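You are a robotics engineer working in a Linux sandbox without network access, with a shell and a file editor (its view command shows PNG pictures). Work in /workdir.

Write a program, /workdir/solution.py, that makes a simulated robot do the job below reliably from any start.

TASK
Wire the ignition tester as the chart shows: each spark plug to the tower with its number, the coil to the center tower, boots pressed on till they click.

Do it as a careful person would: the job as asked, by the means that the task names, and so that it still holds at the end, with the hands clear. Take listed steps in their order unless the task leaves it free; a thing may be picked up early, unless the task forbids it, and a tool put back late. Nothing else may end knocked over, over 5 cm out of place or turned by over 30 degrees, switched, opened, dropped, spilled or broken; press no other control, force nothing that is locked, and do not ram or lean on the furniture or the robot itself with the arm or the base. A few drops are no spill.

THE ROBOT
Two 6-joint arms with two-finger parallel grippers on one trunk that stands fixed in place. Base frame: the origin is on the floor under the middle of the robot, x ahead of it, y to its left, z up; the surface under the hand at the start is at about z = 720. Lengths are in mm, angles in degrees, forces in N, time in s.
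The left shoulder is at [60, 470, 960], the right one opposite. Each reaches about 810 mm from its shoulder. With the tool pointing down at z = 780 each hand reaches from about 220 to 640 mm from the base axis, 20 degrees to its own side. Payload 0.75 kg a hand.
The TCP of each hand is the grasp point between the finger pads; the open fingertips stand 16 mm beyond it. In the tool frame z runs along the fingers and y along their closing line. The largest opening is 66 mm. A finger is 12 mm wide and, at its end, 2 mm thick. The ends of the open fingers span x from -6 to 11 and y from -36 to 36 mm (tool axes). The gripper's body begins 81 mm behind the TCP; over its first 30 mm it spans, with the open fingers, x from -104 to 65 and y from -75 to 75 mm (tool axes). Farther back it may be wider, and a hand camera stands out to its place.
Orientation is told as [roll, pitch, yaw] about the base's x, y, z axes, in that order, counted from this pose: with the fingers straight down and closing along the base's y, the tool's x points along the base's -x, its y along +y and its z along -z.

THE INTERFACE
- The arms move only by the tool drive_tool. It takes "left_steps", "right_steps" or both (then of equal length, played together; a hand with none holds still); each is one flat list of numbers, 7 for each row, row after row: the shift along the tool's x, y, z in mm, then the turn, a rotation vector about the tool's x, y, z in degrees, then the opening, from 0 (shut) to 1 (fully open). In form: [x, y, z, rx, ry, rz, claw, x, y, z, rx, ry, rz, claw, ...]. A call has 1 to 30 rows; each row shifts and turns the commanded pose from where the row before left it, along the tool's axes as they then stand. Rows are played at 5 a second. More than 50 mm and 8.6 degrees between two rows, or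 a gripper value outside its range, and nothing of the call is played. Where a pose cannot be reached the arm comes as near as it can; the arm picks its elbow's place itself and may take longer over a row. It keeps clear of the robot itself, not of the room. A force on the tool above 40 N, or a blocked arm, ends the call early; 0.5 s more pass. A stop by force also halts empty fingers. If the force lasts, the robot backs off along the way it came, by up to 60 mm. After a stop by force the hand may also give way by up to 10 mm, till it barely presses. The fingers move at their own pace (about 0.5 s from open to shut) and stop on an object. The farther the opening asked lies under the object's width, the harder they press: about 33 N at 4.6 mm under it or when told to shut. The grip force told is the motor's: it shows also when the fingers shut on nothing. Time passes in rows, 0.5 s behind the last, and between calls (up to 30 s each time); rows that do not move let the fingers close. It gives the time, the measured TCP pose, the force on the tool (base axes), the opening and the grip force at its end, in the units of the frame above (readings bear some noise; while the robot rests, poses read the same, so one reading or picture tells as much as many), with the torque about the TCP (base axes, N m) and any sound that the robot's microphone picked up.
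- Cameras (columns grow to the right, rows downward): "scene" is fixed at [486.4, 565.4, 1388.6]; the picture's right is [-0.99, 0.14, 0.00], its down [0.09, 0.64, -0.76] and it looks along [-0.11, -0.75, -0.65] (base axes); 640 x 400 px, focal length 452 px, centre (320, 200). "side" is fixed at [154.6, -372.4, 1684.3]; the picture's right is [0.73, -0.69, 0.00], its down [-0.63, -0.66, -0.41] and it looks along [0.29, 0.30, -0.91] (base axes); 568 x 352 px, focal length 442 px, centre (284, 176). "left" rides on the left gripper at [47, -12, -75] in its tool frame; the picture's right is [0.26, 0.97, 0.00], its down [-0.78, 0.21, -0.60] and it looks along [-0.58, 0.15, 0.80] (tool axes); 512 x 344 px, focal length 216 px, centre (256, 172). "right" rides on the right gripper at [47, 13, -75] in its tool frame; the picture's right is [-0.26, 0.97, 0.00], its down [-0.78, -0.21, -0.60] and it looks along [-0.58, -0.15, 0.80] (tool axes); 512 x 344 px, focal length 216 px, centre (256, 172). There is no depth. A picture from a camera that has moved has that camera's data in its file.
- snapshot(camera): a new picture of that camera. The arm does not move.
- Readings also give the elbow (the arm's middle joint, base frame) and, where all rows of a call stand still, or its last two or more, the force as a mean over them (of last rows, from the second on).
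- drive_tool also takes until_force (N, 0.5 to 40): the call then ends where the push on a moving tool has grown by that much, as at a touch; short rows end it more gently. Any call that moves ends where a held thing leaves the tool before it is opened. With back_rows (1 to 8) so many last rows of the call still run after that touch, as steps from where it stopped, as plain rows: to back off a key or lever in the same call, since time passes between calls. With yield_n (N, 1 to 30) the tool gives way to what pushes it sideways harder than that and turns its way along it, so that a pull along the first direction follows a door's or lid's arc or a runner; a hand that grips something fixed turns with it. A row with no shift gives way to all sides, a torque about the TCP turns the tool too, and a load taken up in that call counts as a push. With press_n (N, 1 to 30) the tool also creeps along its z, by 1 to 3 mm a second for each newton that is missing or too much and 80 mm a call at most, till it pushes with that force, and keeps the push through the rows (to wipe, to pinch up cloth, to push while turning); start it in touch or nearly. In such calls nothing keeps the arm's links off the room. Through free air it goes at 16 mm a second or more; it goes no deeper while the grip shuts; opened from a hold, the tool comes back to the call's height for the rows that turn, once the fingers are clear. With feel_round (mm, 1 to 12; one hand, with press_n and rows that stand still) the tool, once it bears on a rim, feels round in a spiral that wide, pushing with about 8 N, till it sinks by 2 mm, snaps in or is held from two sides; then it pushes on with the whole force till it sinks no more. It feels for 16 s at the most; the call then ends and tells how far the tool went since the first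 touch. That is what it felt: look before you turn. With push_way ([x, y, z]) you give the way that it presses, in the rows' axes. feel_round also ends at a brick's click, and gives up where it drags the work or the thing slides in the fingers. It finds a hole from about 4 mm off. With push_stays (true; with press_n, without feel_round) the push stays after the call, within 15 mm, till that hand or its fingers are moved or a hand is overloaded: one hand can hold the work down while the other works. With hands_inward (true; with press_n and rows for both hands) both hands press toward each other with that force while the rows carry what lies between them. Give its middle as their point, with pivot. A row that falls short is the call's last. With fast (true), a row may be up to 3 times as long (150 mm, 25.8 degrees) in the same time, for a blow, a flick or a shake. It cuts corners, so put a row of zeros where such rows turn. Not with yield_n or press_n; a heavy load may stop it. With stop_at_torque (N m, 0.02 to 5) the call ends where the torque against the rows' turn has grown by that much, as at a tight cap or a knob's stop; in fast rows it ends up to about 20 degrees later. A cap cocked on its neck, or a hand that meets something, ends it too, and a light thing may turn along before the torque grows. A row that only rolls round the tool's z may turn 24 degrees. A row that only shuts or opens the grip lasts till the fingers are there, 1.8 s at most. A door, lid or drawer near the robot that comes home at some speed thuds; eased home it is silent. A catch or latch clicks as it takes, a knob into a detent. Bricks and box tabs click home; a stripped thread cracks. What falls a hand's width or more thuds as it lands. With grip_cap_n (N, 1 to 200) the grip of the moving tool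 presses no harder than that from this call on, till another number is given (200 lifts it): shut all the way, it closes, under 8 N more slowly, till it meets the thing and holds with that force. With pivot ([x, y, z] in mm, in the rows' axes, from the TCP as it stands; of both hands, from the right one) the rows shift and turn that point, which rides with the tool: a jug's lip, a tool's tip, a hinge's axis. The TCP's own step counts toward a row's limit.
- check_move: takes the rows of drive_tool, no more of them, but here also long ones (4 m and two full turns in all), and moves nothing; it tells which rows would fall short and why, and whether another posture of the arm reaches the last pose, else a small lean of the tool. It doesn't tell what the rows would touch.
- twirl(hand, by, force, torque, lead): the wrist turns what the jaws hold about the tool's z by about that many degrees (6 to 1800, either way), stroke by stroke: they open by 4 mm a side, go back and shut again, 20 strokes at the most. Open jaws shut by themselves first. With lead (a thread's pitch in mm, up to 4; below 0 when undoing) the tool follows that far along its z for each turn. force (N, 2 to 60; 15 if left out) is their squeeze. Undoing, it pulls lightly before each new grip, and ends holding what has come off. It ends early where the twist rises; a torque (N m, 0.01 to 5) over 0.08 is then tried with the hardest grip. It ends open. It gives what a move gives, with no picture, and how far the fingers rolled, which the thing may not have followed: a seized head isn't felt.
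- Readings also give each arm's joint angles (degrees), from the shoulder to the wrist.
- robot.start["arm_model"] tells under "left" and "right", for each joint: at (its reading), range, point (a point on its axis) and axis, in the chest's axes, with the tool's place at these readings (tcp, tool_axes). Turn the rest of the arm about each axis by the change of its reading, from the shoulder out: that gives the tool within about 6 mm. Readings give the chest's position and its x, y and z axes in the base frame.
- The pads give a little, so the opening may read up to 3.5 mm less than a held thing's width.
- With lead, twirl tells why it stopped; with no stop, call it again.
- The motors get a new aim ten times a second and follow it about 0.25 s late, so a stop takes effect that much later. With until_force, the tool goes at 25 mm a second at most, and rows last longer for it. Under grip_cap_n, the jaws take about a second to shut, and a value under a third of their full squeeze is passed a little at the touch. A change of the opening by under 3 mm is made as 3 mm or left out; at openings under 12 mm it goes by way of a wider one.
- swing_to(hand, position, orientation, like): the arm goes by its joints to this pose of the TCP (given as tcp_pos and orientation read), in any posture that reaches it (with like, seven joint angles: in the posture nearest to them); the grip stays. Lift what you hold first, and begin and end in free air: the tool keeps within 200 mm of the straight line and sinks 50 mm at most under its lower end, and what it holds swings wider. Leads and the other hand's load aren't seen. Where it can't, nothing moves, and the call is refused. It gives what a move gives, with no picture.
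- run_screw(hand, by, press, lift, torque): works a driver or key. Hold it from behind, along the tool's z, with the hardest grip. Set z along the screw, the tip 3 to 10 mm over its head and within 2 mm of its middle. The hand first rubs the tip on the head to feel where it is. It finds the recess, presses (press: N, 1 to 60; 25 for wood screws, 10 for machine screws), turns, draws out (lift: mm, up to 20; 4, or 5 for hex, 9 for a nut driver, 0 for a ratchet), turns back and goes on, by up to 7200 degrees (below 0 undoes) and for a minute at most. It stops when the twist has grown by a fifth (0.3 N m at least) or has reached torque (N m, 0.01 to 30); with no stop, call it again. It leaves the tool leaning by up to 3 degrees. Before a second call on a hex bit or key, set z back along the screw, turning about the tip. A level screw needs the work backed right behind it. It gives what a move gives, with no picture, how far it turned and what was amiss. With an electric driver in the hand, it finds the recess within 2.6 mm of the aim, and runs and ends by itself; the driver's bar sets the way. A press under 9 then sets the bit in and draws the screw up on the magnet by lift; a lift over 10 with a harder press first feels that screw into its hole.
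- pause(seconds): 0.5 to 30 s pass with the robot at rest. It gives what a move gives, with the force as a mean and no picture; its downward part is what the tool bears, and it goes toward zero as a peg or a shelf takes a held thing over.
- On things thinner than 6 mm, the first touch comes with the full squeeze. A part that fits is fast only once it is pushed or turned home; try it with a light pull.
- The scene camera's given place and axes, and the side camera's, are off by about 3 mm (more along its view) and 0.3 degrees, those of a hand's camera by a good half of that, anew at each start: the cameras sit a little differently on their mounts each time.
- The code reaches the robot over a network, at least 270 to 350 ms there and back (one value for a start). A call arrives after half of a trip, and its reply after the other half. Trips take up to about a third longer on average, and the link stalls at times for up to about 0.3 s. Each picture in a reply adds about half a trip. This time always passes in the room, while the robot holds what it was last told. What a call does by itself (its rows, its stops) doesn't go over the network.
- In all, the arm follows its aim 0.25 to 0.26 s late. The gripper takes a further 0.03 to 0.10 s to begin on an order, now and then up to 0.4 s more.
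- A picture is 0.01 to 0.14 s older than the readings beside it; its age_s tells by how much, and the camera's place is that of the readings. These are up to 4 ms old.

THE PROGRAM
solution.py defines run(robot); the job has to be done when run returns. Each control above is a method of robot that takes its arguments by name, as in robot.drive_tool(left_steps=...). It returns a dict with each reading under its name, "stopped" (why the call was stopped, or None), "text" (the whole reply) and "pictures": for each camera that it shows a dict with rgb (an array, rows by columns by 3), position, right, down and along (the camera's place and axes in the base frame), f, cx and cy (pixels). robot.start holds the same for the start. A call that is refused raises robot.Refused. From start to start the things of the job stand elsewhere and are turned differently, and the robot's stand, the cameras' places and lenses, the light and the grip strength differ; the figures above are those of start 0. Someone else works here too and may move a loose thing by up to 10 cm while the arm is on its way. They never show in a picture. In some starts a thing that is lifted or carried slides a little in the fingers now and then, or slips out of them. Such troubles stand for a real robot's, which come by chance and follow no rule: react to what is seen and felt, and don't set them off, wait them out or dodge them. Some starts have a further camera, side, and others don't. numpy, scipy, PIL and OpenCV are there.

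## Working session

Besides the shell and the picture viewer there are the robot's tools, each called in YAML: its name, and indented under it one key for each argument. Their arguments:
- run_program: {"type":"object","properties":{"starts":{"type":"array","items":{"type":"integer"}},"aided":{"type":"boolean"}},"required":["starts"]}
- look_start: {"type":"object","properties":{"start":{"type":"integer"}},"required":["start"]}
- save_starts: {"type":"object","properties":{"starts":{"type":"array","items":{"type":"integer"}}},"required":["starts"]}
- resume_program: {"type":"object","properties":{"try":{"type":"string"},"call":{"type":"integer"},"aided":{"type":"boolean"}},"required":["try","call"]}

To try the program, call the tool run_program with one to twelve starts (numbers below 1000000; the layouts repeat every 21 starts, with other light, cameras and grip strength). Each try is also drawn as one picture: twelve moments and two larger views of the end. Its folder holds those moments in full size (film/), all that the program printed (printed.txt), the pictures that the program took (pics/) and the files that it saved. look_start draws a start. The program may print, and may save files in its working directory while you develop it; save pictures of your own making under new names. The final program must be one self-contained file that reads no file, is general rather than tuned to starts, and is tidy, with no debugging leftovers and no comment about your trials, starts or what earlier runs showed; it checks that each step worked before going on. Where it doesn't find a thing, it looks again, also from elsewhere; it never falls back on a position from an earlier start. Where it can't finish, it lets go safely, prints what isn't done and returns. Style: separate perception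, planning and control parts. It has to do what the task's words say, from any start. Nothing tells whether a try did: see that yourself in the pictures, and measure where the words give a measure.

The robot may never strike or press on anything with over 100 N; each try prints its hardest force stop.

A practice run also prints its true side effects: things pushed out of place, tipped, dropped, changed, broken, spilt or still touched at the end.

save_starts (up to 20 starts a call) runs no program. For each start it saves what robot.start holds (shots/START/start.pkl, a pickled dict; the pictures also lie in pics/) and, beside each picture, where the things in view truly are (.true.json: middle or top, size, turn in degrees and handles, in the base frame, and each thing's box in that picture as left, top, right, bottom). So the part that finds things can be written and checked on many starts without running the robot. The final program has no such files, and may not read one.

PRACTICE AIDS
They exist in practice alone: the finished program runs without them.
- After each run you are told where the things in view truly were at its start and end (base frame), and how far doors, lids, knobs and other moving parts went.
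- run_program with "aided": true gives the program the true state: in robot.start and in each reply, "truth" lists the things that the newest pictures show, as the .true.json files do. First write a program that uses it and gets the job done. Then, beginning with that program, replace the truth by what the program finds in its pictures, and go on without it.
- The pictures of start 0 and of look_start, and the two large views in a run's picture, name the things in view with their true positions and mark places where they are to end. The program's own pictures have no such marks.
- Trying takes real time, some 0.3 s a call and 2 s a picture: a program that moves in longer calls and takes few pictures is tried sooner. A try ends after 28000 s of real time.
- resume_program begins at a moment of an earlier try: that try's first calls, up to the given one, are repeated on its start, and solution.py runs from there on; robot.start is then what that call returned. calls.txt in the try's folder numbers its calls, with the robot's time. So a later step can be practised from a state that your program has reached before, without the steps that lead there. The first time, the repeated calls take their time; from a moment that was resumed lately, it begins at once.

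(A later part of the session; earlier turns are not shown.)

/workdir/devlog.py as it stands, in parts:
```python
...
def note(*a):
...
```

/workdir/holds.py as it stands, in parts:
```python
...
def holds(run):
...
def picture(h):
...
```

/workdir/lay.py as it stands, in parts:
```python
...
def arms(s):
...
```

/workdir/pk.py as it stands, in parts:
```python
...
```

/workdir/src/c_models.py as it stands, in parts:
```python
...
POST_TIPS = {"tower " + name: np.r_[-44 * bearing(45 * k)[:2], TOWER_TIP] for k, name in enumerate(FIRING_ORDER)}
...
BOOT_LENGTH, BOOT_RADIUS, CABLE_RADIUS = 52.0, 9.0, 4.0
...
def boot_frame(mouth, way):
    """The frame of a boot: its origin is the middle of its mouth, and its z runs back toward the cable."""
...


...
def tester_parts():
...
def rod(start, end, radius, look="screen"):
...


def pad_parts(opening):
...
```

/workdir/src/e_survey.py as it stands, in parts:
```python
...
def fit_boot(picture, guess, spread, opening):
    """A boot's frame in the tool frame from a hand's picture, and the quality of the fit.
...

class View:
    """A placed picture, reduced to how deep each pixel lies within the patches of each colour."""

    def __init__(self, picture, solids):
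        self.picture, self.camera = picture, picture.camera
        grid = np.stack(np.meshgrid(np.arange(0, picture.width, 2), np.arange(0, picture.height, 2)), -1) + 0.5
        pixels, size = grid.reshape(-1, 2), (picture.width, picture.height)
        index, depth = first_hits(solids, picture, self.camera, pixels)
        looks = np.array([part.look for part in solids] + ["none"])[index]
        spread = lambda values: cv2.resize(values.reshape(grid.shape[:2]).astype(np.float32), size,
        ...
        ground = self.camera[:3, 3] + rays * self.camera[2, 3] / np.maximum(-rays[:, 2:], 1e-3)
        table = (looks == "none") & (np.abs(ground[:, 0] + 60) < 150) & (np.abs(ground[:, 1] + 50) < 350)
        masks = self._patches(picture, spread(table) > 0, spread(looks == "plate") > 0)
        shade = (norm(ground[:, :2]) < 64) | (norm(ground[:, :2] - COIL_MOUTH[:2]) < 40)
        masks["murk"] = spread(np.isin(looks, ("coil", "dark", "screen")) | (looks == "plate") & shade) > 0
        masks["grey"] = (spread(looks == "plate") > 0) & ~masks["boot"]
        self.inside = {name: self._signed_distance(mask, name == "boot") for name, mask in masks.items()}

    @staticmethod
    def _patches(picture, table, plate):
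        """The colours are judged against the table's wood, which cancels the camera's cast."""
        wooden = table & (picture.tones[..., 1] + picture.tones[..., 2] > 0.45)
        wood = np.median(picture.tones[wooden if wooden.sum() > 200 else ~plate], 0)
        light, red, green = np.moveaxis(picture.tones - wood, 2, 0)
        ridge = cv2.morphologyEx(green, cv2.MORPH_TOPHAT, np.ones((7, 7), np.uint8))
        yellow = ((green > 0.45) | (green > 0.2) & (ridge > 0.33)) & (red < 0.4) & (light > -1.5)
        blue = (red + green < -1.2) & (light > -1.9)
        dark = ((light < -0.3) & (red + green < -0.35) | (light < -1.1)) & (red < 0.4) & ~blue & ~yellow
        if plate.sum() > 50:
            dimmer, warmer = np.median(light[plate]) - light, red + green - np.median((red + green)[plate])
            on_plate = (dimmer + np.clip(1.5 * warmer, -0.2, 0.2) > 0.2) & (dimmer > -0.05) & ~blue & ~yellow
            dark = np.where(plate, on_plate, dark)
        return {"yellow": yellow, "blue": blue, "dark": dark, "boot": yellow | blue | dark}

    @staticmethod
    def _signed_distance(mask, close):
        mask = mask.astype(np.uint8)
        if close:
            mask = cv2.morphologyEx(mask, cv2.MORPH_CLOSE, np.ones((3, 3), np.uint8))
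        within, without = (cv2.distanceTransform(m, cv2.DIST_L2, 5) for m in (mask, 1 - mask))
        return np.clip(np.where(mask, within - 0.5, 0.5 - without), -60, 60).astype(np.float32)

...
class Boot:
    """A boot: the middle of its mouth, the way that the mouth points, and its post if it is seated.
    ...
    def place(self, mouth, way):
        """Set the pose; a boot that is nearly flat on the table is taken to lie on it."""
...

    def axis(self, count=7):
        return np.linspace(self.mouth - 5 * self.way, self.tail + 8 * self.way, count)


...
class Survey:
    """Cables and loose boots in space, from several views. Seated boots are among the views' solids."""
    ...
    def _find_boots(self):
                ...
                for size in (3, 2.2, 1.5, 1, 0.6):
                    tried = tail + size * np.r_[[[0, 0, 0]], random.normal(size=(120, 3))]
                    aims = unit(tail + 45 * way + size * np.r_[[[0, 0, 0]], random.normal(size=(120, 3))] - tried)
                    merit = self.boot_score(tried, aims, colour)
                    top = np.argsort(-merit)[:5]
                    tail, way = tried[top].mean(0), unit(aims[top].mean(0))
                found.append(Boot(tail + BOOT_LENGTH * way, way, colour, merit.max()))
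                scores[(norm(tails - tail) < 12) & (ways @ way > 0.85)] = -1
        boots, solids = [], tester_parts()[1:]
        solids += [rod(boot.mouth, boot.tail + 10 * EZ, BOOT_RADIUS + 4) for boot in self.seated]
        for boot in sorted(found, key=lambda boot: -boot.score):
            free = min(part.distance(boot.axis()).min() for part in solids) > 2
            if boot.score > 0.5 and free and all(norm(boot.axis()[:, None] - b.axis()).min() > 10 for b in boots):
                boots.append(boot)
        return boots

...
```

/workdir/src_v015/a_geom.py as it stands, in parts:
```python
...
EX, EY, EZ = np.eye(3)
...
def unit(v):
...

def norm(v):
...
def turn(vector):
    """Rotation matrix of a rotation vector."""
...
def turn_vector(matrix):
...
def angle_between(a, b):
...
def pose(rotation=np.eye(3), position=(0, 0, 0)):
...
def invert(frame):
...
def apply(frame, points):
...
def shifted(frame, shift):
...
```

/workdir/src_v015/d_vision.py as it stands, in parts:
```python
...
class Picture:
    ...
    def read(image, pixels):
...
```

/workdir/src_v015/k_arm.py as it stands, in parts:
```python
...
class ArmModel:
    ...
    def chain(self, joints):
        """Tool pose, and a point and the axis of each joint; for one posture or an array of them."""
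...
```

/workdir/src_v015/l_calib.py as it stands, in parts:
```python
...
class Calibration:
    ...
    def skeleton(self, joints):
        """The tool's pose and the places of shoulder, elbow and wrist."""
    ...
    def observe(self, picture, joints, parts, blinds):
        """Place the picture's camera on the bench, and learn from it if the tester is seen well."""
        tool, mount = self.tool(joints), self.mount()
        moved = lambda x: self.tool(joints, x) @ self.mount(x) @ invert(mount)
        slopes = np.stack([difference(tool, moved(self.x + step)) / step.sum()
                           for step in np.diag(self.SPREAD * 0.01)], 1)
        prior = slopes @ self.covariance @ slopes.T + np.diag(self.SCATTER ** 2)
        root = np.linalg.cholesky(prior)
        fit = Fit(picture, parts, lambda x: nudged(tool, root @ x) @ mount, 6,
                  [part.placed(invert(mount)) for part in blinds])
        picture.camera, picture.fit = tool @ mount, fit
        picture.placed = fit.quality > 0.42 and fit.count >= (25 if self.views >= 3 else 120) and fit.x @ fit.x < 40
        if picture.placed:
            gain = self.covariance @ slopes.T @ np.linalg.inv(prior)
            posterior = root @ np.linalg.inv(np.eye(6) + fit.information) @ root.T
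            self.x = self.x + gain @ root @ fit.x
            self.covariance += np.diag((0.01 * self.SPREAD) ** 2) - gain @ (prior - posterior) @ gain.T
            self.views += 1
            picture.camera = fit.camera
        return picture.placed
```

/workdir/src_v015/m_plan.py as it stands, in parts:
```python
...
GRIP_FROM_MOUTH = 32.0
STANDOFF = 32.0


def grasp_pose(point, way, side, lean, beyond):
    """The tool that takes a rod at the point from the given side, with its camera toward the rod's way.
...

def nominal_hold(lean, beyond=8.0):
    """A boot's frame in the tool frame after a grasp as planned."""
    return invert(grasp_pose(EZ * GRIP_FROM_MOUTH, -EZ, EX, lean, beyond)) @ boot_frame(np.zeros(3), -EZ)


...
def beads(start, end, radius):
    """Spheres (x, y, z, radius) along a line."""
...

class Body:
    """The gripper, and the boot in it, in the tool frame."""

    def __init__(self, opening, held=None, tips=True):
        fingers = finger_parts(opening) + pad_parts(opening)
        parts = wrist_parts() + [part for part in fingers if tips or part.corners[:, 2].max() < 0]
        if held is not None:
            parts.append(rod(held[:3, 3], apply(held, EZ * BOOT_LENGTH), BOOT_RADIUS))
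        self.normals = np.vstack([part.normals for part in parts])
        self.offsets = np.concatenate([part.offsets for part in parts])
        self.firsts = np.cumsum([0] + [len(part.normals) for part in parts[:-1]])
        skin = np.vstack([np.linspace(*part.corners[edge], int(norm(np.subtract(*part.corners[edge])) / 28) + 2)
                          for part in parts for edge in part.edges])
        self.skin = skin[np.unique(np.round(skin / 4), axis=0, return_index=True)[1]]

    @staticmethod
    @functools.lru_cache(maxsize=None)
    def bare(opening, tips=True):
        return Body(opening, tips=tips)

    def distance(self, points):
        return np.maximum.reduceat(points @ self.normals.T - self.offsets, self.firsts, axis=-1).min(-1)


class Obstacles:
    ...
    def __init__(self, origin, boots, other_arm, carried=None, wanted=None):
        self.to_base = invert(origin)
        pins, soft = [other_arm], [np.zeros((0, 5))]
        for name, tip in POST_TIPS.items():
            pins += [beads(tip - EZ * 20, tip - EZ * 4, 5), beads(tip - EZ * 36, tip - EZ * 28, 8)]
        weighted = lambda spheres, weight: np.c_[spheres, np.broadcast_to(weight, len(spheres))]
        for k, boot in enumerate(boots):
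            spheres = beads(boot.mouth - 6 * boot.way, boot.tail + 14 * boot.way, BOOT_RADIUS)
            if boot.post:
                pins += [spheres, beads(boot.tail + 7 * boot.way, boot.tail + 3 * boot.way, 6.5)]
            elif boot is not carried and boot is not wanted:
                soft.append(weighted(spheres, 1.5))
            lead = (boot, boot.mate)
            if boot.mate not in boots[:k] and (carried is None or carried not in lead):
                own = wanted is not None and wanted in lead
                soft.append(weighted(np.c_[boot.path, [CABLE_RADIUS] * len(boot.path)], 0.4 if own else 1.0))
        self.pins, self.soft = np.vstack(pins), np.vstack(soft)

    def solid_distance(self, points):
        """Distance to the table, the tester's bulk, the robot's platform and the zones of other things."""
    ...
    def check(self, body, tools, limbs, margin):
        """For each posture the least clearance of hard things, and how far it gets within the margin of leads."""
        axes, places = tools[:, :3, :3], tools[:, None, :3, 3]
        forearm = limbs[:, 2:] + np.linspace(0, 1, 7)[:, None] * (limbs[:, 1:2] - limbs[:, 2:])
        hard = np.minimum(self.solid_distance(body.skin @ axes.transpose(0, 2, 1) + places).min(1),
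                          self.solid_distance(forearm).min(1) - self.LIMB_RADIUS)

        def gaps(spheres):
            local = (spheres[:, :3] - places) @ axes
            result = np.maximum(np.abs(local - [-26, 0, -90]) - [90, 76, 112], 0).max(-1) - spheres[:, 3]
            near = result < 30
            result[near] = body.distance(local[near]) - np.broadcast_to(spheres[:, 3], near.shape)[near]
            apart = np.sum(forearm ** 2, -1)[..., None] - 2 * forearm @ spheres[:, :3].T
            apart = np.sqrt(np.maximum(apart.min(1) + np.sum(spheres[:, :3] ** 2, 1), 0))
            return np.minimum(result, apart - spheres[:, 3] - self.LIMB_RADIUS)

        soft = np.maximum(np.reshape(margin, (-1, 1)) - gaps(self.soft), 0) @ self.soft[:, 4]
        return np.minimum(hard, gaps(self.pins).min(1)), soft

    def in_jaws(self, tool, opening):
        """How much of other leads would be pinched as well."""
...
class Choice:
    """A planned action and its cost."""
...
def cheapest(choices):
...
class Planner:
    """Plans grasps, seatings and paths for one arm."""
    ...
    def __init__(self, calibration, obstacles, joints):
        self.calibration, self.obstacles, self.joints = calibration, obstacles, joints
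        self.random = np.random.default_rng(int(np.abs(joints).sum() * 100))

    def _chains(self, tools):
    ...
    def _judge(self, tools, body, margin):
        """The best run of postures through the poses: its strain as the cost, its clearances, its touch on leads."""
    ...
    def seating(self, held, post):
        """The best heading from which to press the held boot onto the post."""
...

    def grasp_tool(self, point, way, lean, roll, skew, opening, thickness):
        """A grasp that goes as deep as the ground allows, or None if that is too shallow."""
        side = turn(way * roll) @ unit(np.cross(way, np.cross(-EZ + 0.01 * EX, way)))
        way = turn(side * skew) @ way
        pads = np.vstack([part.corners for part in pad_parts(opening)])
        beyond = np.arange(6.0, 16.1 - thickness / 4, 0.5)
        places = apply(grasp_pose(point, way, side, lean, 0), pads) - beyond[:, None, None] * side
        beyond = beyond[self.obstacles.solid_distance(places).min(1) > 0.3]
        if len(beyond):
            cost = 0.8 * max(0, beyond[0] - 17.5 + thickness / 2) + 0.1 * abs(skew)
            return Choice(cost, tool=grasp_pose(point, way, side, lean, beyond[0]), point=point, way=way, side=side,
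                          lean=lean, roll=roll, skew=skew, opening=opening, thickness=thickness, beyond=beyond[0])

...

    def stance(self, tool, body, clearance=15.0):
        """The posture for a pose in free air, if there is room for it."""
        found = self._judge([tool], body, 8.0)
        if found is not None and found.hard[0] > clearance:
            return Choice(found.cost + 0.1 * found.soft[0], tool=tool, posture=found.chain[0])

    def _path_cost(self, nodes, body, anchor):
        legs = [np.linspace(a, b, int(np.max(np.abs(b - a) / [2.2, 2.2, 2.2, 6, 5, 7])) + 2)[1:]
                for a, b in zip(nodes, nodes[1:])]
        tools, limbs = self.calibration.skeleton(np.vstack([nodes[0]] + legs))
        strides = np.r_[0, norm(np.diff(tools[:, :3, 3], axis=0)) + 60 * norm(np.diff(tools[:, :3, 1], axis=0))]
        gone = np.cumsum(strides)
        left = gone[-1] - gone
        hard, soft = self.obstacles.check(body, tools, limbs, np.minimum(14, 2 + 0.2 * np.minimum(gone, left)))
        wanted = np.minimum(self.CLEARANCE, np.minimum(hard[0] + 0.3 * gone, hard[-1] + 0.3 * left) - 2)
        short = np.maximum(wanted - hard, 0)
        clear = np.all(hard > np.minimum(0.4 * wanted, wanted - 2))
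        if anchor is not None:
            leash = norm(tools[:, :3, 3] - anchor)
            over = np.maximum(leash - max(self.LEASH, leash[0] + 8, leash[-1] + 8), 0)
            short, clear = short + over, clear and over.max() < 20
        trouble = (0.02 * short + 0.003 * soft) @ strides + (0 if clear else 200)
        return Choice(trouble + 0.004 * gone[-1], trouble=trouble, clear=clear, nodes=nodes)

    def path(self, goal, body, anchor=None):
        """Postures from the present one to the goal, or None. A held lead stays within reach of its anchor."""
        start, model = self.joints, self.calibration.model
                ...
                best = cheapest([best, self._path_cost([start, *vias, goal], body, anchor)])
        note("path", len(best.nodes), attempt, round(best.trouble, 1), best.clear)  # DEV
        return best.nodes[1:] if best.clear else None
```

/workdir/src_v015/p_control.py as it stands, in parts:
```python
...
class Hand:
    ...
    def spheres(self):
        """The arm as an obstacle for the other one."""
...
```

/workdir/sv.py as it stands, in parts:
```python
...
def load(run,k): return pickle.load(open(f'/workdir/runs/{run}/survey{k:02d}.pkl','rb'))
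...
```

```bash
cd /workdir && export OMP_NUM_THREADS=1 OPENBLAS_NUM_THREADS=1 && cat > t28.py <<'E'
from holds import *
import time,sys
H=pickle.load(open('v/holds.pkl','rb'))
def multi(p,guess,width,pivot):
    res=[]
    for tilt in (0,-12,12,-24,24,-36,36):
        g=pose(position=pivot)@pose(turn(EY*tilt))@pose(position=-pivot)@guess
        res.append(fit_boot(p,g,np.array([4,1,3,6,1.5]),width))
    return res
t=time.time()
for h in H[int(sys.argv[1])::2]:
    p=picture(h);g=nominal_hold(h['lean']);res=multi(p,g,h['width'],apply(g,EZ*32));f,q=max(res,key=lambda r:r[1])
    a=angle_between(-f[:3,2],EZ)
    if norm(f[:3,3]-h['mouth'])>1.2 or abs(a-h['angle'])>2.5 or q<.65:
        print(h['run'][4:],h['t'],h['post'],h['side'],'old',h['mouth'],h['angle'],h['q'],'new',f[:3,3],'%.1f %.2f'%(a,q),[(round(angle_between(-f[:3,2],EZ)),round(q*100)) for f,q in res])
print((time.time()-t)/68)
E
(python t28.py 0 > v/a.txt & python t28.py 1 > v/b.txt; wait); sort v/a.txt v/b.txt | cut -c1-220
```

```text
0.48749073463327747
0.4978105951757992
start0 1056.0 center tower left old [25.9  0.3 18.7] 68.37 0.74 new [25.4  0.2 20.2] 67.1 0.76 [(67, 76), (58, 43), (76, 49), (42, 43), (87, 42), (30, 43), (103, 0)]
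start0 149.0 tower 3 left old [19.5  0.7 25.1] 49.54 0.89 new [20.5  0.8 23.9] 54.5 0.88 [(50, 87), (45, 87), (55, 88), (28, 38), (70, 47), (13, 0), (82, 42)]
start0 238.0 plug 2 right old [18.3 -0.4 26.2] 47.24 0.94 new [19.1  1.3 27. ] 47.9 0.89 [(48, 89), (44, 89), (55, 73), (28, 48), (70, 42), (13, 0), (82, 47)]
start0 241.0 plug 2 right old [18.2 -0.5 26.2] 45.55 0.98 new [17.3  1.  28.8] 37.0 0.93 [(48, 91), (44, 91), (54, 86), (37, 93), (70, 49), (13, 0), (82, 46)]
start0 324.0 tower 2 right old [23.1 -0.5 19.7] 62.49 0.93 new [24.1 -0.3 17.6] 66.2 0.87 [(62, 84), (51, 67), (66, 87), (40, 53), (73, 71), (25, 43), (94, 40)]
start0 468.0 plug 4 right old [24.6 -0.8 22.5] 59.32 0.97 new [23.9 -0.9 23.8] 55.8 0.97 [(59, 93), (56, 97), (64, 94), (39, 47), (82, 50), (25, 0), (96, 39)]
start0 471.0 plug 4 right old [24.5 -0.8 22.7] 58.82 0.95 new [23.9 -0.9 23.8] 56.0 0.98 [(60, 97), (56, 98), (64, 93), (39, 45), (80, 57), (25, 42), (95, 37)]
start0 610.0 tower 4 right old [19.2 -0.4 26. ] 47.4 0.68 new [17.1 -0.9 28.1] 35.4 0.75 [(49, 63), (43, 70), (57, 48), (35, 75), (67, 48), (21, 38), (82, 43)]
start0 64.0 plug 3 right old [25.2  1.1 21.4] 66.46 0.92 new [24.6  0.9 23.5] 63.7 0.97 [(67, 92), (64, 97), (69, 92), (43, 36), (86, 56), (33, 37), (100, 36)]
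start0 689.0 plug 1 right old [20.9 -0.2 28. ] 59.56 0.84 new [22.4 -0.1 26. ] 67.0 0.95 [(58, 70), (42, 39), (67, 95), (34, 47), (76, 68), (19, 0), (91, 62)]
start0 693.0 plug 1 right old [21.2 -0.2 27.4] 61.05 0.82 new [21.  -0.3 27. ] 58.3 0.75 [(58, 75), (47, 53), (67, 61), (33, 50), (77, 73), (20, 29), (91, 59)]
start1 144.0 tower 3 left old [22.6 -0.3 21.7] 58.73 0.91 new [23.6 -0.3 19.9] 63.1 0.90 [(59, 89), (44, 46), (63, 90), (33, 41), (72, 66), (20, 0), (90, 44)]
start1 148.0 tower 3 left old [22.9 -0.2 20.9] 60.16 0.95 new [22.4 -0.1 22.3] 58.2 0.95 [(58, 95), (44, 46), (63, 93), (33, 50), (72, 63), (20, 0), (90, 41)]
start1 313.0 tower 2 right old [22.7 -0.1 22.6] 55.56 0.69 new [24.1  0.1 19.9] 61.7 0.73 [(56, 67), (44, 35), (62, 73), (31, 45), (73, 48), (20, 45), (91, 33)]
start1 399.0 plug 4 right old [24.3 -0.3 22. ] 58.88 0.97 new [23.6 -0.4 23.2] 55.4 0.97 [(59, 95), (55, 97), (63, 92), (37, 49), (83, 44), (25, 51), (96, 38)]
start1 565.0 plug 1 right old [22.  -0.1 27. ] 57.58 0.93 new [21.2 -0.6 28.8] 52.2 0.95 [(57, 93), (52, 95), (72, 59), (42, 57), (84, 53), (28, 39), (93, 50)]
start1 65.0 plug 3 right old [21.8  0.9 25.4] 52.61 0.71 new [21.1  1.3 26.7] 48.9 0.70 [(53, 67), (49, 70), (64, 45), (34, 48), (75, 40), (25, 47), (86, 41)]
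start1 790.0 tower 1 right old [25.  -0.3 20.9] 60.16 0.93 new [24.2 -0.5 22.6] 56.0 0.92 [(60, 90), (56, 92), (65, 79), (37, 43), (81, 37), (26, 0), (96, 35)]
start1 793.0 tower 1 right old [25.  -0.4 20.9] 60.12 0.8 new [24.1 -0.5 22.7] 55.9 0.83 [(61, 83), (56, 83), (67, 67), (38, 46), (81, 34), (25, 0), (93, 42)]
start13 1259.0 tower 4 right old [25.2  0.5 19. ] 69.84 0.72 new [26.6  0.6 17.7] 76.7 0.83 [(71, 74), (55, 36), (77, 83), (45, 51), (91, 63), (33, 39), (101, 47)]
start13 1263.0 tower 4 right old [24.8  0.5 21.5] 70.73 0.62 new [24.1  0.3 22. ] 67.1 0.65 [(67, 65), (58, 57), (77, 54), (43, 44), (90, 63), (34, 48), (98, 49)]
start13 204.0 plug 3 right old [21.1  1.  25.9] 53.28 0.92 new [20.2  0.5 26.9] 48.7 0.95 [(53, 92), (49, 95), (63, 64), (32, 46), (73, 52), (20, 47), (89, 45)]
start13 496.0 tower 3 left old [21.3  0.  24. ] 54.25 0.86 new [20.8  0.1 24.6] 50.4 0.87 [(55, 85), (50, 87), (61, 84), (32, 44), (73, 52), (20, 0), (88, 0)]
start13 63.0 plug 3 right old [25.4  0.8 22.5] 65.85 0.9 new [25.   0.8 24.7] 62.9 0.98 [(66, 92), (63, 98), (75, 63), (44, 38), (87, 52), (33, 42), (101, 37)]
start13 791.0 plug 4 right old [26.9 -1.8 15.7] 69.29 0.68 new [29.6  0.8  4.9] 83.8 0.98 [(63, 0), (49, 40), (73, 72), (38, 0), (84, 98), (26, 0), (87, 84)]
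start13 793.0 plug 4 right old [27.3 -1.8 14.8] 70.68 0.74 new [29.6  0.8  4.9] 83.9 0.95 [(61, 43), (49, 41), (73, 76), (38, 40), (84, 95), (25, 0), (87, 84)]
start13 796.0 plug 4 right old [27.4 -1.8 14.6] 70.84 0.79 new [29.6  0.8  4.9] 83.8 0.96 [(61, 36), (49, 41), (70, 67), (37, 0), (84, 96), (26, 0), (87, 83)]
start13 841.0 plug 4 right old [28.  -2.4 13.3] 74.38 0.64 new [29.1  0.4  3.1] 88.6 0.93 [(61, 54), (50, 52), (70, 60), (38, 40), (89, 93), (28, 39), (92, 84)]
start13 868.0 plug 4 right old [28.2 -2.7 12.6] 75.8 0.61 new [28.8  0.6  1.4] 93.0 0.89 [(61, 55), (51, 53), (70, 59), (38, 37), (89, 87), (28, 38), (93, 89)]
start13 897.0 plug 4 right old [28.6 -2.9 11.3] 77.89 0.59 new [28.6  0.5  0.2] 95.0 0.85 [(61, 56), (50, 53), (70, 54), (38, 40), (84, 58), (28, 40), (95, 85)]
start13 994.0 plug 4 right old [24.4  0.5 22.4] 58.64 0.97 new [23.5  0.3 23.6] 55.2 0.98 [(59, 97), (55, 98), (62, 93), (37, 48), (79, 57), (26, 47), (95, 39)]
start15 150.0 tower 3 right old [23.8 -1.  21. ] 59.54 0.78 new [24.9 -0.4 19.5] 62.8 0.84 [(58, 83), (45, 50), (63, 84), (30, 0), (72, 61), (19, 0), (90, 36)]
start15 233.0 plug 2 right old [24.2 -1.1 22.9] 59.39 0.95 new [23.6 -1.2 24.1] 56.2 0.97 [(59, 93), (56, 97), (64, 92), (39, 44), (82, 54), (25, 0), (96, 43)]
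start15 315.0 tower 2 right old [20.5 -0.8 25.1] 52.52 0.9 new [20.  -0.6 25.9] 48.9 0.95 [(53, 93), (49, 95), (60, 87), (36, 53), (74, 45), (18, 42), (91, 45)]
start15 395.0 plug 4 right old [24.2 -1.6 23. ] 59.38 0.95 new [23.4 -1.6 24.2] 55.9 0.98 [(59, 95), (56, 98), (67, 74), (39, 49), (74, 73), (29, 36), (96, 44)]
start15 398.0 plug 4 right old [24.1 -1.6 23.3] 58.7 0.97 new [23.4 -1.5 24.1] 56.1 0.98 [(59, 97), (56, 98), (67, 73), (39, 51), (73, 67), (29, 41), (96, 49)]
start15 471.0 tower 4 right old [18.3 -1.1 26.3] 46.58 0.8 new [16.3 -1.7 28.5] 36.1 0.81 [(47, 72), (44, 76), (57, 57), (36, 81), (68, 40), (14, 0), (83, 46)]
start15 475.0 tower 4 right old [18.  -1.2 26.6] 45.88 0.76 new [16.  -1.8 28.7] 35.8 0.78 [(47, 73), (44, 74), (57, 62), (36, 78), (64, 55), (17, 0), (82, 43)]
start15 550.0 plug 1 right old [21.5 -0.9 24.5] 52.08 0.92 new [21.  -1.1 25.2] 49.0 0.95 [(52, 93), (49, 95), (60, 72), (37, 60), (74, 41), (19, 47), (91, 37)]
start15 59.0 plug 3 right old [24.2 -0.6 23.3] 59.01 0.95 new [23.6 -0.2 25.6] 55.6 0.98 [(59, 93), (56, 98), (63, 95), (41, 39), (82, 53), (25, 50), (94, 42)]
start15 62.0 plug 3 right old [24.3 -0.7 23.5] 58.5 0.95 new [23.6 -0.2 25.7] 55.4 0.98 [(59, 97), (55, 98), (64, 90), (39, 49), (82, 52), (26, 52), (94, 42)]
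start2 1170.0 tower 4 right old [20.6 -0.6 25.7] 52.37 0.93 new [21.3 -0.4 24.6] 56.3 0.91 [(53, 89), (41, 55), (56, 91), (24, 47), (70, 56), (15, 32), (82, 48)]
start2 1254.0 plug 1 right old [25.1 -0.6 19.4] 64.68 0.97 new [24.4 -0.8 20.9] 61.8 0.97 [(65, 95), (62, 97), (67, 94), (44, 42), (77, 86), (32, 54), (100, 37)]
start2 1341.0 tower 1 right old [20.4 -1.1 25.4] 48.96 0.73 new [20.3 -0.4 25.6] 49.3 0.64 [(49, 64), (40, 0), (57, 58), (24, 0), (70, 42), (13, 0), (84, 0)]
start2 143.0 tower 3 left old [25.1  1.8 15.7] 68.95 0.93 new [24.9  1.7 17.2] 67.8 0.89 [(68, 89), (50, 43), (71, 89), (39, 32), (78, 73), (23, 0), (85, 76)]
start2 1562.0 center tower left old [27.  -0.1 22.6] 57.4 0.46 new [27.3 -0.  21.9] 56.1 0.61 [(56, 61), (48, 61), (71, 35), (42, 49), (81, 0), (23, 39), (97, 37)]
start2 1700.0 center tower right old [21.7 -0.6 28.4] 47.71 0.59 new [21.8 -0.6 28.4] 48.0 0.64 [(48, 64), (43, 56), (60, 41), (24, 0), (68, 42), (12, 0), (85, 39)]
start2 1704.0 center tower right old [21.6 -0.7 28.7] 47.44 0.63 new [21.8 -0.6 28.5] 48.1 0.63 [(48, 63), (43, 58), (57, 55), (38, 63), (65, 52), (11, 41), (83, 0)]
start2 203.0 tower 3 right old [21.7  0.1 23.5] 57.03 0.92 new [23.1  0.9 21.4] 61.7 0.89 [(57, 89), (50, 73), (62, 89), (38, 46), (73, 66), (21, 39), (89, 46)]
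start2 206.0 tower 3 right old [21.9  0.1 23.1] 58.68 0.84 new [23.1  0.8 21.6] 61.5 0.91 [(57, 89), (45, 61), (61, 91), (33, 44), (73, 63), (20, 44), (89, 51)]
start2 62.0 plug 3 right old [25.7  0.3 22.7] 59.84 0.97 new [25.3  0.4 24.1] 56.5 0.98 [(60, 98), (57, 98), (64, 90), (38, 45), (83, 40), (25, 39), (95, 43)]
start2 65.0 plug 3 right old [25.4  0.2 22.8] 59.3 0.97 new [25.2  0.4 24.2] 56.3 0.98 [(60, 98), (56, 98), (64, 90), (37, 43), (83, 39), (26, 42), (96, 45)]
start2 670.0 plug 2 right old [24.6 -0.2 22.4] 61.43 0.94 new [23.7 -0.5 24.2] 57.2 0.89 [(62, 88), (57, 89), (65, 89), (39, 38), (73, 67), (27, 43), (95, 38)]
start2 755.0 tower 2 right old [22.1 -0.3 24.5] 54.96 0.87 new [23.1  0.2 22.5] 60.0 0.85 [(55, 85), (50, 77), (60, 85), (33, 45), (74, 55), (21, 43), (86, 47)]
start2 887.0 tower 2 right old [18.5 -0.7 24.3] 50.16 0.89 new [17.9 -0.8 24.9] 46.7 0.90 [(50, 88), (47, 90), (56, 79), (25, 0), (69, 54), (14, 0), (81, 40)]
start2 891.0 tower 2 right old [18.4 -0.8 24.3] 50.14 0.79 new [19.7 -0.4 22.6] 55.9 0.84 [(50, 81), (46, 79), (56, 84), (28, 40), (69, 52), (14, 0), (81, 42)]
start3 314.0 tower 2 right old [22.8  0.  27.4] 44.55 0.76 new [21.6 -0.1 29.1] 37.7 0.73 [(48, 69), (42, 69), (57, 60), (38, 73), (72, 40), (13, 0), (84, 41)]
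start3 399.0 plug 4 right old [25.6 -0.6 22.7] 58.67 0.94 new [25.1 -0.7 23.7] 56.1 0.95 [(59, 95), (56, 95), (65, 83), (39, 46), (84, 39), (24, 0), (96, 40)]
start3 482.0 tower 4 right old [20.8  0.  24.1] 47.71 0.62 new [20.7  0.2 23.9] 48.8 0.63 [(49, 63), (39, 56), (54, 61), (30, 51), (70, 0), (13, 0), (80, 0)]
start3 509.0 tower 4 right old [21.4 -0.2 23.4] 49.37 0.56 new [16.6 -1.1 27.7] 43.2 0.54 [(50, 53), (43, 54), (56, 49), (30, 0), (65, 35), (13, 0), (85, 0)]
start3 587.0 plug 1 right old [20.9 -0.2 29.1] 52.77 0.93 new [20.1 -0.4 30. ] 47.7 0.95 [(52, 93), (48, 95), (66, 55), (38, 69), (76, 54), (25, 49), (89, 51)]
start8 310.0 tower 2 right old [20.1 -0.6 25.2] 47.38 0.83 new [21.2 -0.3 24.1] 53.8 0.79 [(48, 79), (44, 79), (54, 79), (28, 47), (69, 48), (12, 0), (82, 34)]
start8 471.0 tower 4 left old [21.7  0.3 21.4] 55.28 0.8 new [20.4  0.4 23.9] 49.1 0.83 [(55, 80), (49, 83), (60, 77), (30, 0), (71, 51), (20, 0), (90, 37)]
start8 552.0 plug 1 right old [22.2 -0.8 24.5] 53.32 1.0 new [21.4 -0.9 25.6] 49.5 0.98 [(53, 97), (49, 98), (59, 82), (33, 52), (73, 50), (18, 0), (86, 54)]
start8 555.0 plug 1 right old [22.1 -0.8 24.7] 52.25 0.98 new [21.4 -0.9 25.5] 49.5 0.98 [(53, 97), (49, 98), (59, 86), (33, 52), (73, 50), (20, 0), (88, 45)]
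start8 60.0 plug 3 right old [22.   0.3 24. ] 59.35 0.95 new [21.   0.7 27.1] 54.3 0.91 [(60, 90), (54, 91), (71, 60), (39, 39), (82, 53), (24, 0), (94, 39)]
start8 63.0 plug 3 right old [21.7 -0.2 24. ] 58.66 0.95 new [21.1  0.7 27. ] 54.6 0.91 [(59, 89), (55, 91), (71, 61), (42, 48), (82, 57), (25, 0), (94, 43)]
start8 846.0 center tower left old [25.4 -0.5 26. ] 57.87 0.75 new [24.3  0.1 28.4] 51.5 0.77 [(58, 75), (52, 77), (70, 47), (42, 58), (84, 40), (25, 48), (96, 47)]
start8 849.0 center tower left old [24.7 -0.2 28. ] 55.24 0.78 new [23.8  0.2 29.9] 50.0 0.83 [(59, 64), (50, 83), (70, 59), (41, 57), (84, 41), (26, 48), (96, 45)]
```

```bash
cd /workdir && export OMP_NUM_THREADS=1 OPENBLAS_NUM_THREADS=1 && python - <<'E'
from lay import *
m=arms(0)[0][0].model;print(m.wrist_in_tool,m.upper,m.fore,arms(0)[0][0].told_mount[:3,3])
s=open('src/m_plan.py').read()

s=s.replace('''STANDOFF = 32.0
''','''STANDOFF = 32.0
NO_SPHERES = np.zeros((0, 4))
RANDOM = np.random.default_rng(0)
''')
s=s.replace('''def nominal_hold(lean, beyond=8.0):
    """A boot's frame in the tool frame after a grasp as planned."""
    return invert(grasp_pose(EZ * GRIP_FROM_MOUTH, -EZ, EX, lean, beyond)) @ boot_frame(np.zeros(3), -EZ)
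''','''def nominal_hold(lean, beyond=7.0, from_mouth=GRIP_FROM_MOUTH):
    """A boot's frame in the tool frame after a grasp as planned."""
    return invert(grasp_pose(EZ * from_mouth, -EZ, EX, lean, beyond)) @ boot_frame(np.zeros(3), -EZ)
''')
s=s.replace('''class Body:
''','''def arm_spheres(calibration, joints, opening):
    """Spheres that cover an arm and its gripper."""
    tool, (shoulder, elbow, wrist) = calibration.skeleton(joints)
    share = np.linspace(0, 1, 8)[:, None] ** 1.4
    hand = [(1 - share) * [4, side * (opening / 2 + 1), 11, 7] + share * [1, side * (opening / 2 + 18), -58, 30]
            for side in (-1, 1)]
    hand = np.vstack(hand + [beads((0, -58, -87), (0, 58, -87), 30), [[43, 0, -79, 34]],
                             beads((-7, 0, -120), (-7, 0, -190), 44), beads((-55, 0, -112), (-92, 0, -112), 36)])
    hand = np.c_[apply(tool, hand[:, :3]), hand[:, 3] + 5]
    return np.vstack([beads(shoulder, elbow, 75), beads(elbow, wrist, 55), hand])


class Body:
''')
s=s.replace('''        self.to_base = invert(origin)
        pins, soft = [other_arm], [np.zeros((0, 5))]''','''        self.to_base, self.other_arm = invert(origin), other_arm
        pins, soft = [], [np.zeros((0, 5))]''')
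s=s.replace("return np.minimum(hard, gaps(self.pins).min(1)), soft","return np.minimum(hard, gaps(np.vstack([self.pins, self.other_arm])).min(1)), soft")
s=s.replace('''        self.random = np.random.default_rng(int(np.abs(joints).sum() * 100))
''','''
    def beside(self, other_arm):
        """The same planner with the other arm elsewhere."""
        obstacles = copy.copy(self.obstacles)
        obstacles.other_arm = other_arm
        return Planner(self.calibration, obstacles, self.joints)
''').replace("self.random","RANDOM")

a=s.index("    def grasp_tool(");b=s.index("    def stance(")
s=s[:a]+'''    def seatings(self, post):
        """The seating for each lean of the fingers; it costs more if a little more lean would spoil it."""
        found = {lean: self.seating(nominal_hold(lean), post) for lean in (*self.LEANS, self.LEANS[-1] + 6)}
        return {lean: 0.7 * found[lean].cost + 0.3 * (found[lean + 6].cost if found[lean + 6] else 15)
                for lean in self.LEANS if found[lean]}

    def grasp_tool(self, point, way, side, lean, skew, opening, thickness):
        """A grasp that goes as deep as the ground allows, or None if that is too shallow."""
        side = unit(side - way * (side @ way))
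        way = turn(side * skew) @ way
        pads = np.vstack([part.corners for part in pad_parts(opening)])
        beyond = np.arange(6.0, 16.1 - thickness / 4, 0.5)
        places = apply(grasp_pose(point, way, side, lean, 0), pads) - beyond[:, None, None] * side
        beyond = beyond[self.obstacles.solid_distance(places).min(1) > 0.3]
        if len(beyond):
            cost = 0.8 * max(0, beyond[0] - 17.5 + thickness / 2) + 0.1 * abs(skew)
            return Choice(cost, tool=grasp_pose(point, way, side, lean, beyond[0]), point=point, way=way, side=side,
                          lean=lean, skew=skew, opening=opening, thickness=thickness, beyond=beyond[0],
                          sign=1, from_mouth=GRIP_FROM_MOUTH)

    def grasp(self, point, way, lean, thickness=2 * BOOT_RADIUS):
        """The best way to take a boot or a cable at this point."""
        if point[2] < 19:
            turns = [(roll, skew) for roll in (0, -5, 5, -10, 10) for skew in (0, -14, 14)]
        else:
            turns = [(roll, 0) for roll in range(-180, 180, 12)]
        best, down = None, unit(np.cross(way, np.cross(-EZ + 0.01 * EX, way)))
        for spare, penalty in ((14, 0.0), (8, 1.2), (22, 1.5)):
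            body, trunk = Body.bare(thickness + spare), Body.bare(thickness + spare, False)
            for roll, skew in turns if best is None or best.cost > penalty else ():
                plan = self.grasp_tool(point, way, turn(way * roll) @ down, lean, skew, thickness + spare, thickness)
                if plan is None or best is not None and plan.cost + penalty > best.cost:
                    continue
                found = self._judge([shifted(plan.tool, -plan.side * back) for back in (STANDOFF, 14, 0)], body, 2.0)
                if found is None or found.hard.min() < 0 or found.hard[:2].min() < 3:
                    continue
                room = self.obstacles.check(trunk, found.placed, found.limbs, 0.0)[0].min()
                plan.cost += penalty + 0.5 * found.cost + 0.6 * max(0, 10 - room) + 0.12 * found.soft.sum()
                plan.cost += 5 * self.obstacles.in_jaws(plan.tool, plan.opening)
                plan.posture = found.chain[0]
                best = cheapest([best, plan])
        return best

    def transfer(self, boot, seatings):
        """The best grasp of the boot for one of the seatings, with both costs, or None."""
        best = None
        for lean in sorted(seatings, key=seatings.get):
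            if best is None or best.cost > seatings[lean] + 0.5:
                grasp = self.grasp(boot.mouth - GRIP_FROM_MOUTH * boot.way, boot.way, lean)
                best = cheapest([best, grasp and Choice(grasp.cost + seatings[lean], grasp=grasp)])
        return best

    def handle(self, boot, steps, sign):
        """The best grasp some steps along the lead (none: on the boot), the camera toward the mouth or away."""
        if steps == 0:
            point, way, thickness = boot.mouth - GRIP_FROM_MOUTH * boot.way, boot.way, 2 * BOOT_RADIUS
        else:
            point, way = boot.path[steps - 1:steps + 2].mean(0), unit(boot.path[steps - 2] - boot.path[steps + 2])
            thickness = 2 * CABLE_RADIUS
            if point[2] < 9 and abs(way[2]) < 0.2:
                point[2], way = CABLE_RADIUS, unit(way * [1, 1, 0])
        grasp = cheapest(self.grasp(point, sign * way, lean, thickness) for lean in (60, 85))
        if grasp:
            grasp.sign, grasp.from_mouth = sign, BOOT_LENGTH + steps * Survey.STRIDE if steps else GRIP_FROM_MOUTH
            grasp.cost += 0.035 * (grasp.from_mouth - GRIP_FROM_MOUTH)
        return grasp

    def offers(self, held, anchor, count=700):
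        """Poses in front of the tester in which a boot can be held out to the other hand, the best first."""
        body, found = Body(2 * CABLE_RADIUS, held), []
        now = self.calibration.tool(self.joints)
        for rotation in Rotation.random(count, random_state=RANDOM).as_matrix():
            rotation = rotation if rotation[2, 2] > 0 else rotation @ turn(EX * 180)
            frame = pose(rotation, RANDOM.uniform([-240, -160, 70], [-100, 220, 220]))
            tool, shown = frame @ invert(held), Boot(frame[:3, 3], -frame[:3, 2], anchor.colour)
            toward = anchor.tail + 80 * EZ - shown.tail
            if norm(tool[:3, 3] - anchor.tail) > self.LEASH - 50 or shown.way @ unit(toward) > 0.1:
                continue
            judged = self._judge([tool, tool @ pose(position=-50 * EZ)], body, 10.0)
            if judged is not None and judged.hard[0] > self.CLEARANCE and judged.hard[1] > 0:
                cost = judged.cost + 0.05 * judged.soft[0] + 1.5 * (1 + shown.way @ unit(toward))
                cost += 0.006 * norm(turn_vector(tool[:3, :3] @ now[:3, :3].T))
                found.append(Choice(0.5 * cost, posture=judged.chain[0], shown=shown))
        return sorted(found, key=lambda offer: offer.cost)

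    def landings(self, grasp, boot, others, count=260):
        """Places in front of the tester where the boot can be laid down with this grasp, the best first."""
        mate, found = boot.mate, []
        for _ in range(count):
            target = RANDOM.uniform([-180, -380, BOOT_RADIUS], [-105, 200, BOOT_RADIUS])
            away = target - (mate.middle if mate else boot.middle - 400 * boot.way)
            flat = turn(EZ * RANDOM.normal(0, 15)) @ unit(away * [1, 1, 0])
            way = unit(flat - EZ * RANDOM.uniform(0, 0.7 if mate and mate.post else 0.2))
            side = turn(way * RANDOM.uniform(-55, 55)) @ unit(np.cross(way, np.cross(-EZ, way)))
            point = target - way * (grasp.from_mouth - BOOT_LENGTH / 2) + EZ * (14 - 26 * way[2])
            tool = grasp_pose(point, grasp.sign * way, side, grasp.lean, grasp.beyond)
            low, high = (230, 300) if mate and mate.post else (420, 700)
            cost = 0.05 * max(0, low - norm(away)) + 0.2 * max(0, norm(away) - high)
            cost += 0.012 * norm(turn_vector(tool[:3, :3] @ grasp.tool[:3, :3].T)) + 0.004 * norm(target - boot.middle)
            cost += sum(0.1 * max(0, 70 - norm(other.middle - target)) for other in others + [boot])
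            cost += 0.15 * max(0, 25 - norm(self.obstacles.soft[:, :3] - target).min(initial=25))
            stance = self.stance(tool, Body.bare(grasp.opening), 3.0)
            if stance:
                landed = Boot(target + flat * BOOT_LENGTH / 2, flat, boot.colour)
                found.append(Choice(cost + 0.5 * stance.cost, tool=tool, posture=stance.posture, landed=landed))
        return sorted(found, key=lambda landing: landing.cost)

'''+s[b:]
s=s.replace('''    def _path_cost(self, nodes, body, anchor):
        legs = [np.linspace(a, b, int(np.max(np.abs(b - a) / [2.2, 2.2, 2.2, 6, 5, 7])) + 2)[1:]
                for a, b in zip(nodes, nodes[1:])]
''','''    @staticmethod
    def _course(nodes):
        """The nodes with two more wherever the wrist goes through straight: there it does nothing but bend."""
        course = [nodes[0]]
        for a, b in zip(nodes, nodes[1:]):
            if a[4] * b[4] < 0:
                straight = a + (b - a) * a[4] / (a[4] - b[4])
                course += [np.r_[straight[:4], np.clip(end[4], -11, 13), straight[5]] for end in (a, b)]
            course.append(b)
        return course

    def _path_cost(self, nodes, body, anchor):
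        course = self._course(nodes)
        legs = [np.linspace(a, b, int(np.max(np.abs(b - a) / [2.2, 2.2, 2.2, 6, 5, 7])) + 2)[1:]
                for a, b in zip(course, course[1:])]
''')
s=s.replace("trouble = (0.02 * short + 0.003 * soft) @ strides + (0 if clear else 200)","trouble = (0.02 * short + 0.003 * soft) @ strides + (0 if clear else 200)\n        trouble += sum(0.1 * max(0, 12 - abs(via[4])) for via in nodes[1:-1])")
s=s.replace('''note("path", len(best.nodes), attempt, round(best.trouble, 1), best.clear)''','''note("path", attempt, round(best.trouble, 1), best.clear, *[q.round().astype(int).tolist() for q in best.nodes])''')
s=s.replace("return best.nodes[1:] if best.clear else None","return self._course(best.nodes)[1:] if best.clear else None")
open('src/m_plan.py','w').write(s)

s=open('src/l_calib.py').read()
s=s.replace('''        picture.placed = fit.quality > 0.42 and fit.count >= (25 if self.views >= 3 else 120) and fit.x @ fit.x < 40
''','''        surprise = fit.x @ fit.x
        fits = fit.quality > 0.42 and surprise < 40 or self.views >= 6 and fit.quality > 0.25 and surprise < 12
        picture.placed = fits and fit.count >= (25 if self.views >= 3 else 120)
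''')
open('src/l_calib.py','w').write(s)

s=open('src/e_survey.py').read()
s=s.replace('''class View:
''','''def search_boot(picture, guess, spread, opening, turns):
    """As fit_boot, for a held boot that may have turned between the pads; a turned guess must fit clearly better."""
    frame, quality = fit_boot(picture, guess, spread, opening)
    pivot = pose(position=apply(guess, EZ * apply(invert(guess), 8 * EZ)[2]))
    bar = quality + 0.15
    for vector in turns if bar < 1 else ():
        found = fit_boot(picture, pivot @ pose(turn(vector)) @ invert(pivot) @ guess, spread, opening)
        if found[1] > bar:
            (frame, quality), bar = found, found[1]
    return frame, quality


class View:
''')
s=s.replace('''    def axis(self, count=7):
''','''    def hang(self, frame):
        """Set the pose of a boot that is held in the air, and guess the arc of its cable."""
        self.place(frame[:3, 3], -frame[:3, 2])
        t = np.linspace(0, 1, len(self.path))[:, None]
        ends = [self.tail, self.tail - 150 * self.way, self.mate.tail - 150 * self.mate.way, self.mate.tail]
        self.path = sum(end * count * t ** k * (1 - t) ** (3 - k) for k, (end, count) in enumerate(zip(ends, (1, 3, 3, 1))))
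        self.mate.path = self.path[::-1]

    def stands_on(self, post):
        off = self.mouth - POST_TIPS[post]
        return self.way[2] < -0.9 and norm(off[:2]) < 6 and -30 < off[2] < 0

    def axis(self, count=7):
''')
s=s.replace('''        boots, solids = [], tester_parts()[1:]
        solids += [rod(boot.mouth, boot.tail + 10 * EZ, BOOT_RADIUS + 4) for boot in self.seated]
        for boot in sorted(found, key=lambda boot: -boot.score):
            free = min(part.distance(boot.axis()).min() for part in solids) > 2
''','''        boots, solids = [], tester_parts()[1:]
        solids += [rod(boot.mouth, boot.tail + 10 * EZ, BOOT_RADIUS + 4) for boot in self.seated]
        bare_posts = POST_TIPS.keys() - {boot.post for boot in self.seated}
        for boot in sorted(found, key=lambda boot: -boot.score):
            free = min(part.distance(boot.axis()).min() for part in solids) > 2 or any(map(boot.stands_on, bare_posts))
''')
open('src/e_survey.py','w').write(s)
E
cat > src/n_strategy.py <<'E'
from m_plan import *  # DEV


class Strategy:
    """Chooses which boot goes on a post, and whether it gets there directly, from hand to hand, or by a halt."""

    def __init__(self, rig, post, anchor):
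        self.rig, self.post, self.anchor = rig, post, anchor
        self.misses, self.detours = [], 0

    def candidates(self):
        """The loose boots that may go on: the other end of the anchor's lead, or ends of unused leads."""
        loose = self.rig.loose
        if self.anchor is not None:
            boot = self.rig.seated[self.anchor]
            sure = boot.mate in loose and (boot.colour == "blue" or boot.margin > 3.5 and boot.support > 0.7)
            return [boot.mate] if sure else []
        yellow = [boot for boot in loose if boot.colour == "yellow" and (boot.mate is None or boot.mate in loose)]
        standing = [boot for boot in yellow if boot.stands_on(self.post)]
        half_done = sum(boot.colour == "yellow" for boot in self.rig.seated.values()) % 2
        return standing or [boot for boot in yellow if boot.mate or boot.score > 0.88 and not half_done]

    def reluctance(self, boot):
        """What speaks against this boot. A lead is best taken at its end near the plugs, and from the top."""
        cost = 10 * (1 - boot.score)
        if self.anchor is None:
            far_end = boot.path[-1]
            outward = -1 if self.post == "plug 4" else 1
            cost += 7 * (boot.middle[1] > far_end[1]) + 4 * (boot.mate is None)
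            cost += 0.02 * np.clip(-outward * (far_end[0] + 140), -80, 80)
            for other in self.rig.loose:
                if other not in (boot, boot.mate):
                    apart = boot.path[:, None] - other.path
                    crossing = norm(apart[..., :2]) < 6
                    cost += np.clip(-0.4 * apart[..., 2][crossing].mean(), 0, 1.5) if crossing.any() else 0
        return cost

    def missed(self, hand, grasp):
        """How often a grasp like this one has come to nothing."""
        return sum(norm(point - grasp.point) < 15 and (1 if other is hand else 0.5) for other, point in self.misses)

    def choose(self):
        boots = sorted(self.candidates(), key=self.reluctance)
        self.seatings = {hand: self.rig.planner(hand, wanted=boots[0] if self.anchor else None)
                         .beside(NO_SPHERES).seatings(self.post) for hand in self.rig.hands}
        note("  seatings", *[np.array(list(s.values())) for s in self.seatings.values()])  # DEV
        plans = [self.direct(boot, hand) for boot in boots for hand in self.rig.hands]
        fair = lambda limit: cheapest(plans) is not None and cheapest(plans).cost < limit + 6 * self.detours
        if self.anchor is not None and not fair(12):
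            plans += [self.by_both_hands(boots[0], hand) for hand in self.rig.hands]
        if not fair(18):
            plans += [self.by_a_halt(boot, hand) for boot in boots[:3] for hand in self.rig.hands]
        for p in plans: p and note("  option", p.kind, p.hand.side, p.boot.middle.round(), p.cost, "grasp", p.grasp.cost, p.grasp.lean, p.grasp.from_mouth, p.grasp.sign, p.grasp.opening, "rel", self.reluctance(p.boot))  # DEV
        return cheapest(plans)

    def _plan(self, kind, cost, hand, boot, grasp, **details):
        cost += self.reluctance(boot) + 4 * self.missed(hand, grasp)
        return Choice(cost, kind=kind, hand=hand, boot=boot, grasp=grasp, **details)

    def direct(self, boot, hand):
        found = self.rig.planner(hand, wanted=boot).transfer(boot, self.seatings[hand])
        return found and self._plan("direct", found.cost, hand, boot, found.grasp)

    def by_both_hands(self, boot, giver):
        """One hand lifts the boot by its cable and holds it out to the other."""
        planner = self.rig.planner(giver, wanted=boot)
        grasps = [planner.handle(boot, steps, 1) for steps in (4, 5, 6) if self.seatings[self.rig.other(giver)]]
        grasp = min(filter(None, grasps), key=lambda grasp: grasp.cost + 4 * self.missed(giver, grasp), default=None)
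        meeting = grasp and self.meeting(giver, nominal_hold(grasp.lean, grasp.beyond, grasp.from_mouth), boot, 12)
        return meeting and self._plan("both hands", 3 + 0.6 * grasp.cost + meeting.cost, giver, boot, grasp)

    def meeting(self, giver, held, boot, tries=30):
        """The giver's best posture for the other hand to take the boot."""
        taker, meetings = self.rig.other(giver), []
        planner = self.rig.planner(taker, carried=boot)
        for offer in self.rig.planner(giver, carried=boot).offers(held, boot.mate):
            arm = arm_spheres(giver.calibration, offer.posture, 2 * CABLE_RADIUS)
            found = planner.beside(arm).transfer(offer.shown, self.seatings[taker])
            if found:
                eye = apply(shifted(found.grasp.tool, -found.grasp.side * STANDOFF), taker.told_mount[:3, 3])
                cost = offer.cost + found.cost + 2 * dark_backdrop(eye, offer.shown, arm)
                meetings.append(Choice(cost, posture=offer.posture))
            tries -= 1 if found else 0.3
            if tries <= 0:
                break
        return cheapest(meetings)

    def by_a_halt(self, boot, hand):
        """The hand lays the boot down where one of the arms can take it and seat it."""
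        planner, others = self.rig.planner(hand, wanted=boot), [b for b in self.rig.loose if b is not boot]
        grasps = [planner.handle(boot, steps, sign) for steps in (0, 3, 6, 10, 15, 21) for sign in (1, -1)]
        takers = {taker: self.rig.planner(taker, carried=boot) for taker in self.rig.hands}
        plans = []
        for grasp in sorted(filter(None, grasps), key=lambda grasp: grasp.cost + 4 * self.missed(hand, grasp))[:3]:
            for landing in takers[hand].landings(grasp, boot, others)[:5]:
                onward = cheapest(takers[taker].transfer(landing.landed, self.seatings[taker]) for taker in takers)
                cost = 4 + grasp.cost + landing.cost + (onward.cost if onward else 25)
                plans.append(self._plan("halt", cost, hand, boot, grasp, landing=landing))
        return cheapest(plans)


def dark_backdrop(eye, boot, spheres):
    """The share of a boot that is seen from the eye against an arm or the robot's trunk."""
    rays = unit(boot.axis() - eye)
    reach = (spheres[:, :3] - eye) @ rays.T
    beside = norm(eye + reach[..., None] * rays - spheres[:, None, :3]) - spheres[:, 3:]
    return np.mean(np.any((beside < 0) & (reach > 0), 0) | (rays[:, 0] < -0.4))
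E
```

```text
[  -0.1   -0.  -199.7] 305.8371135097897 300.07589040107837 [ 47.4  12.7 -74.3]
```

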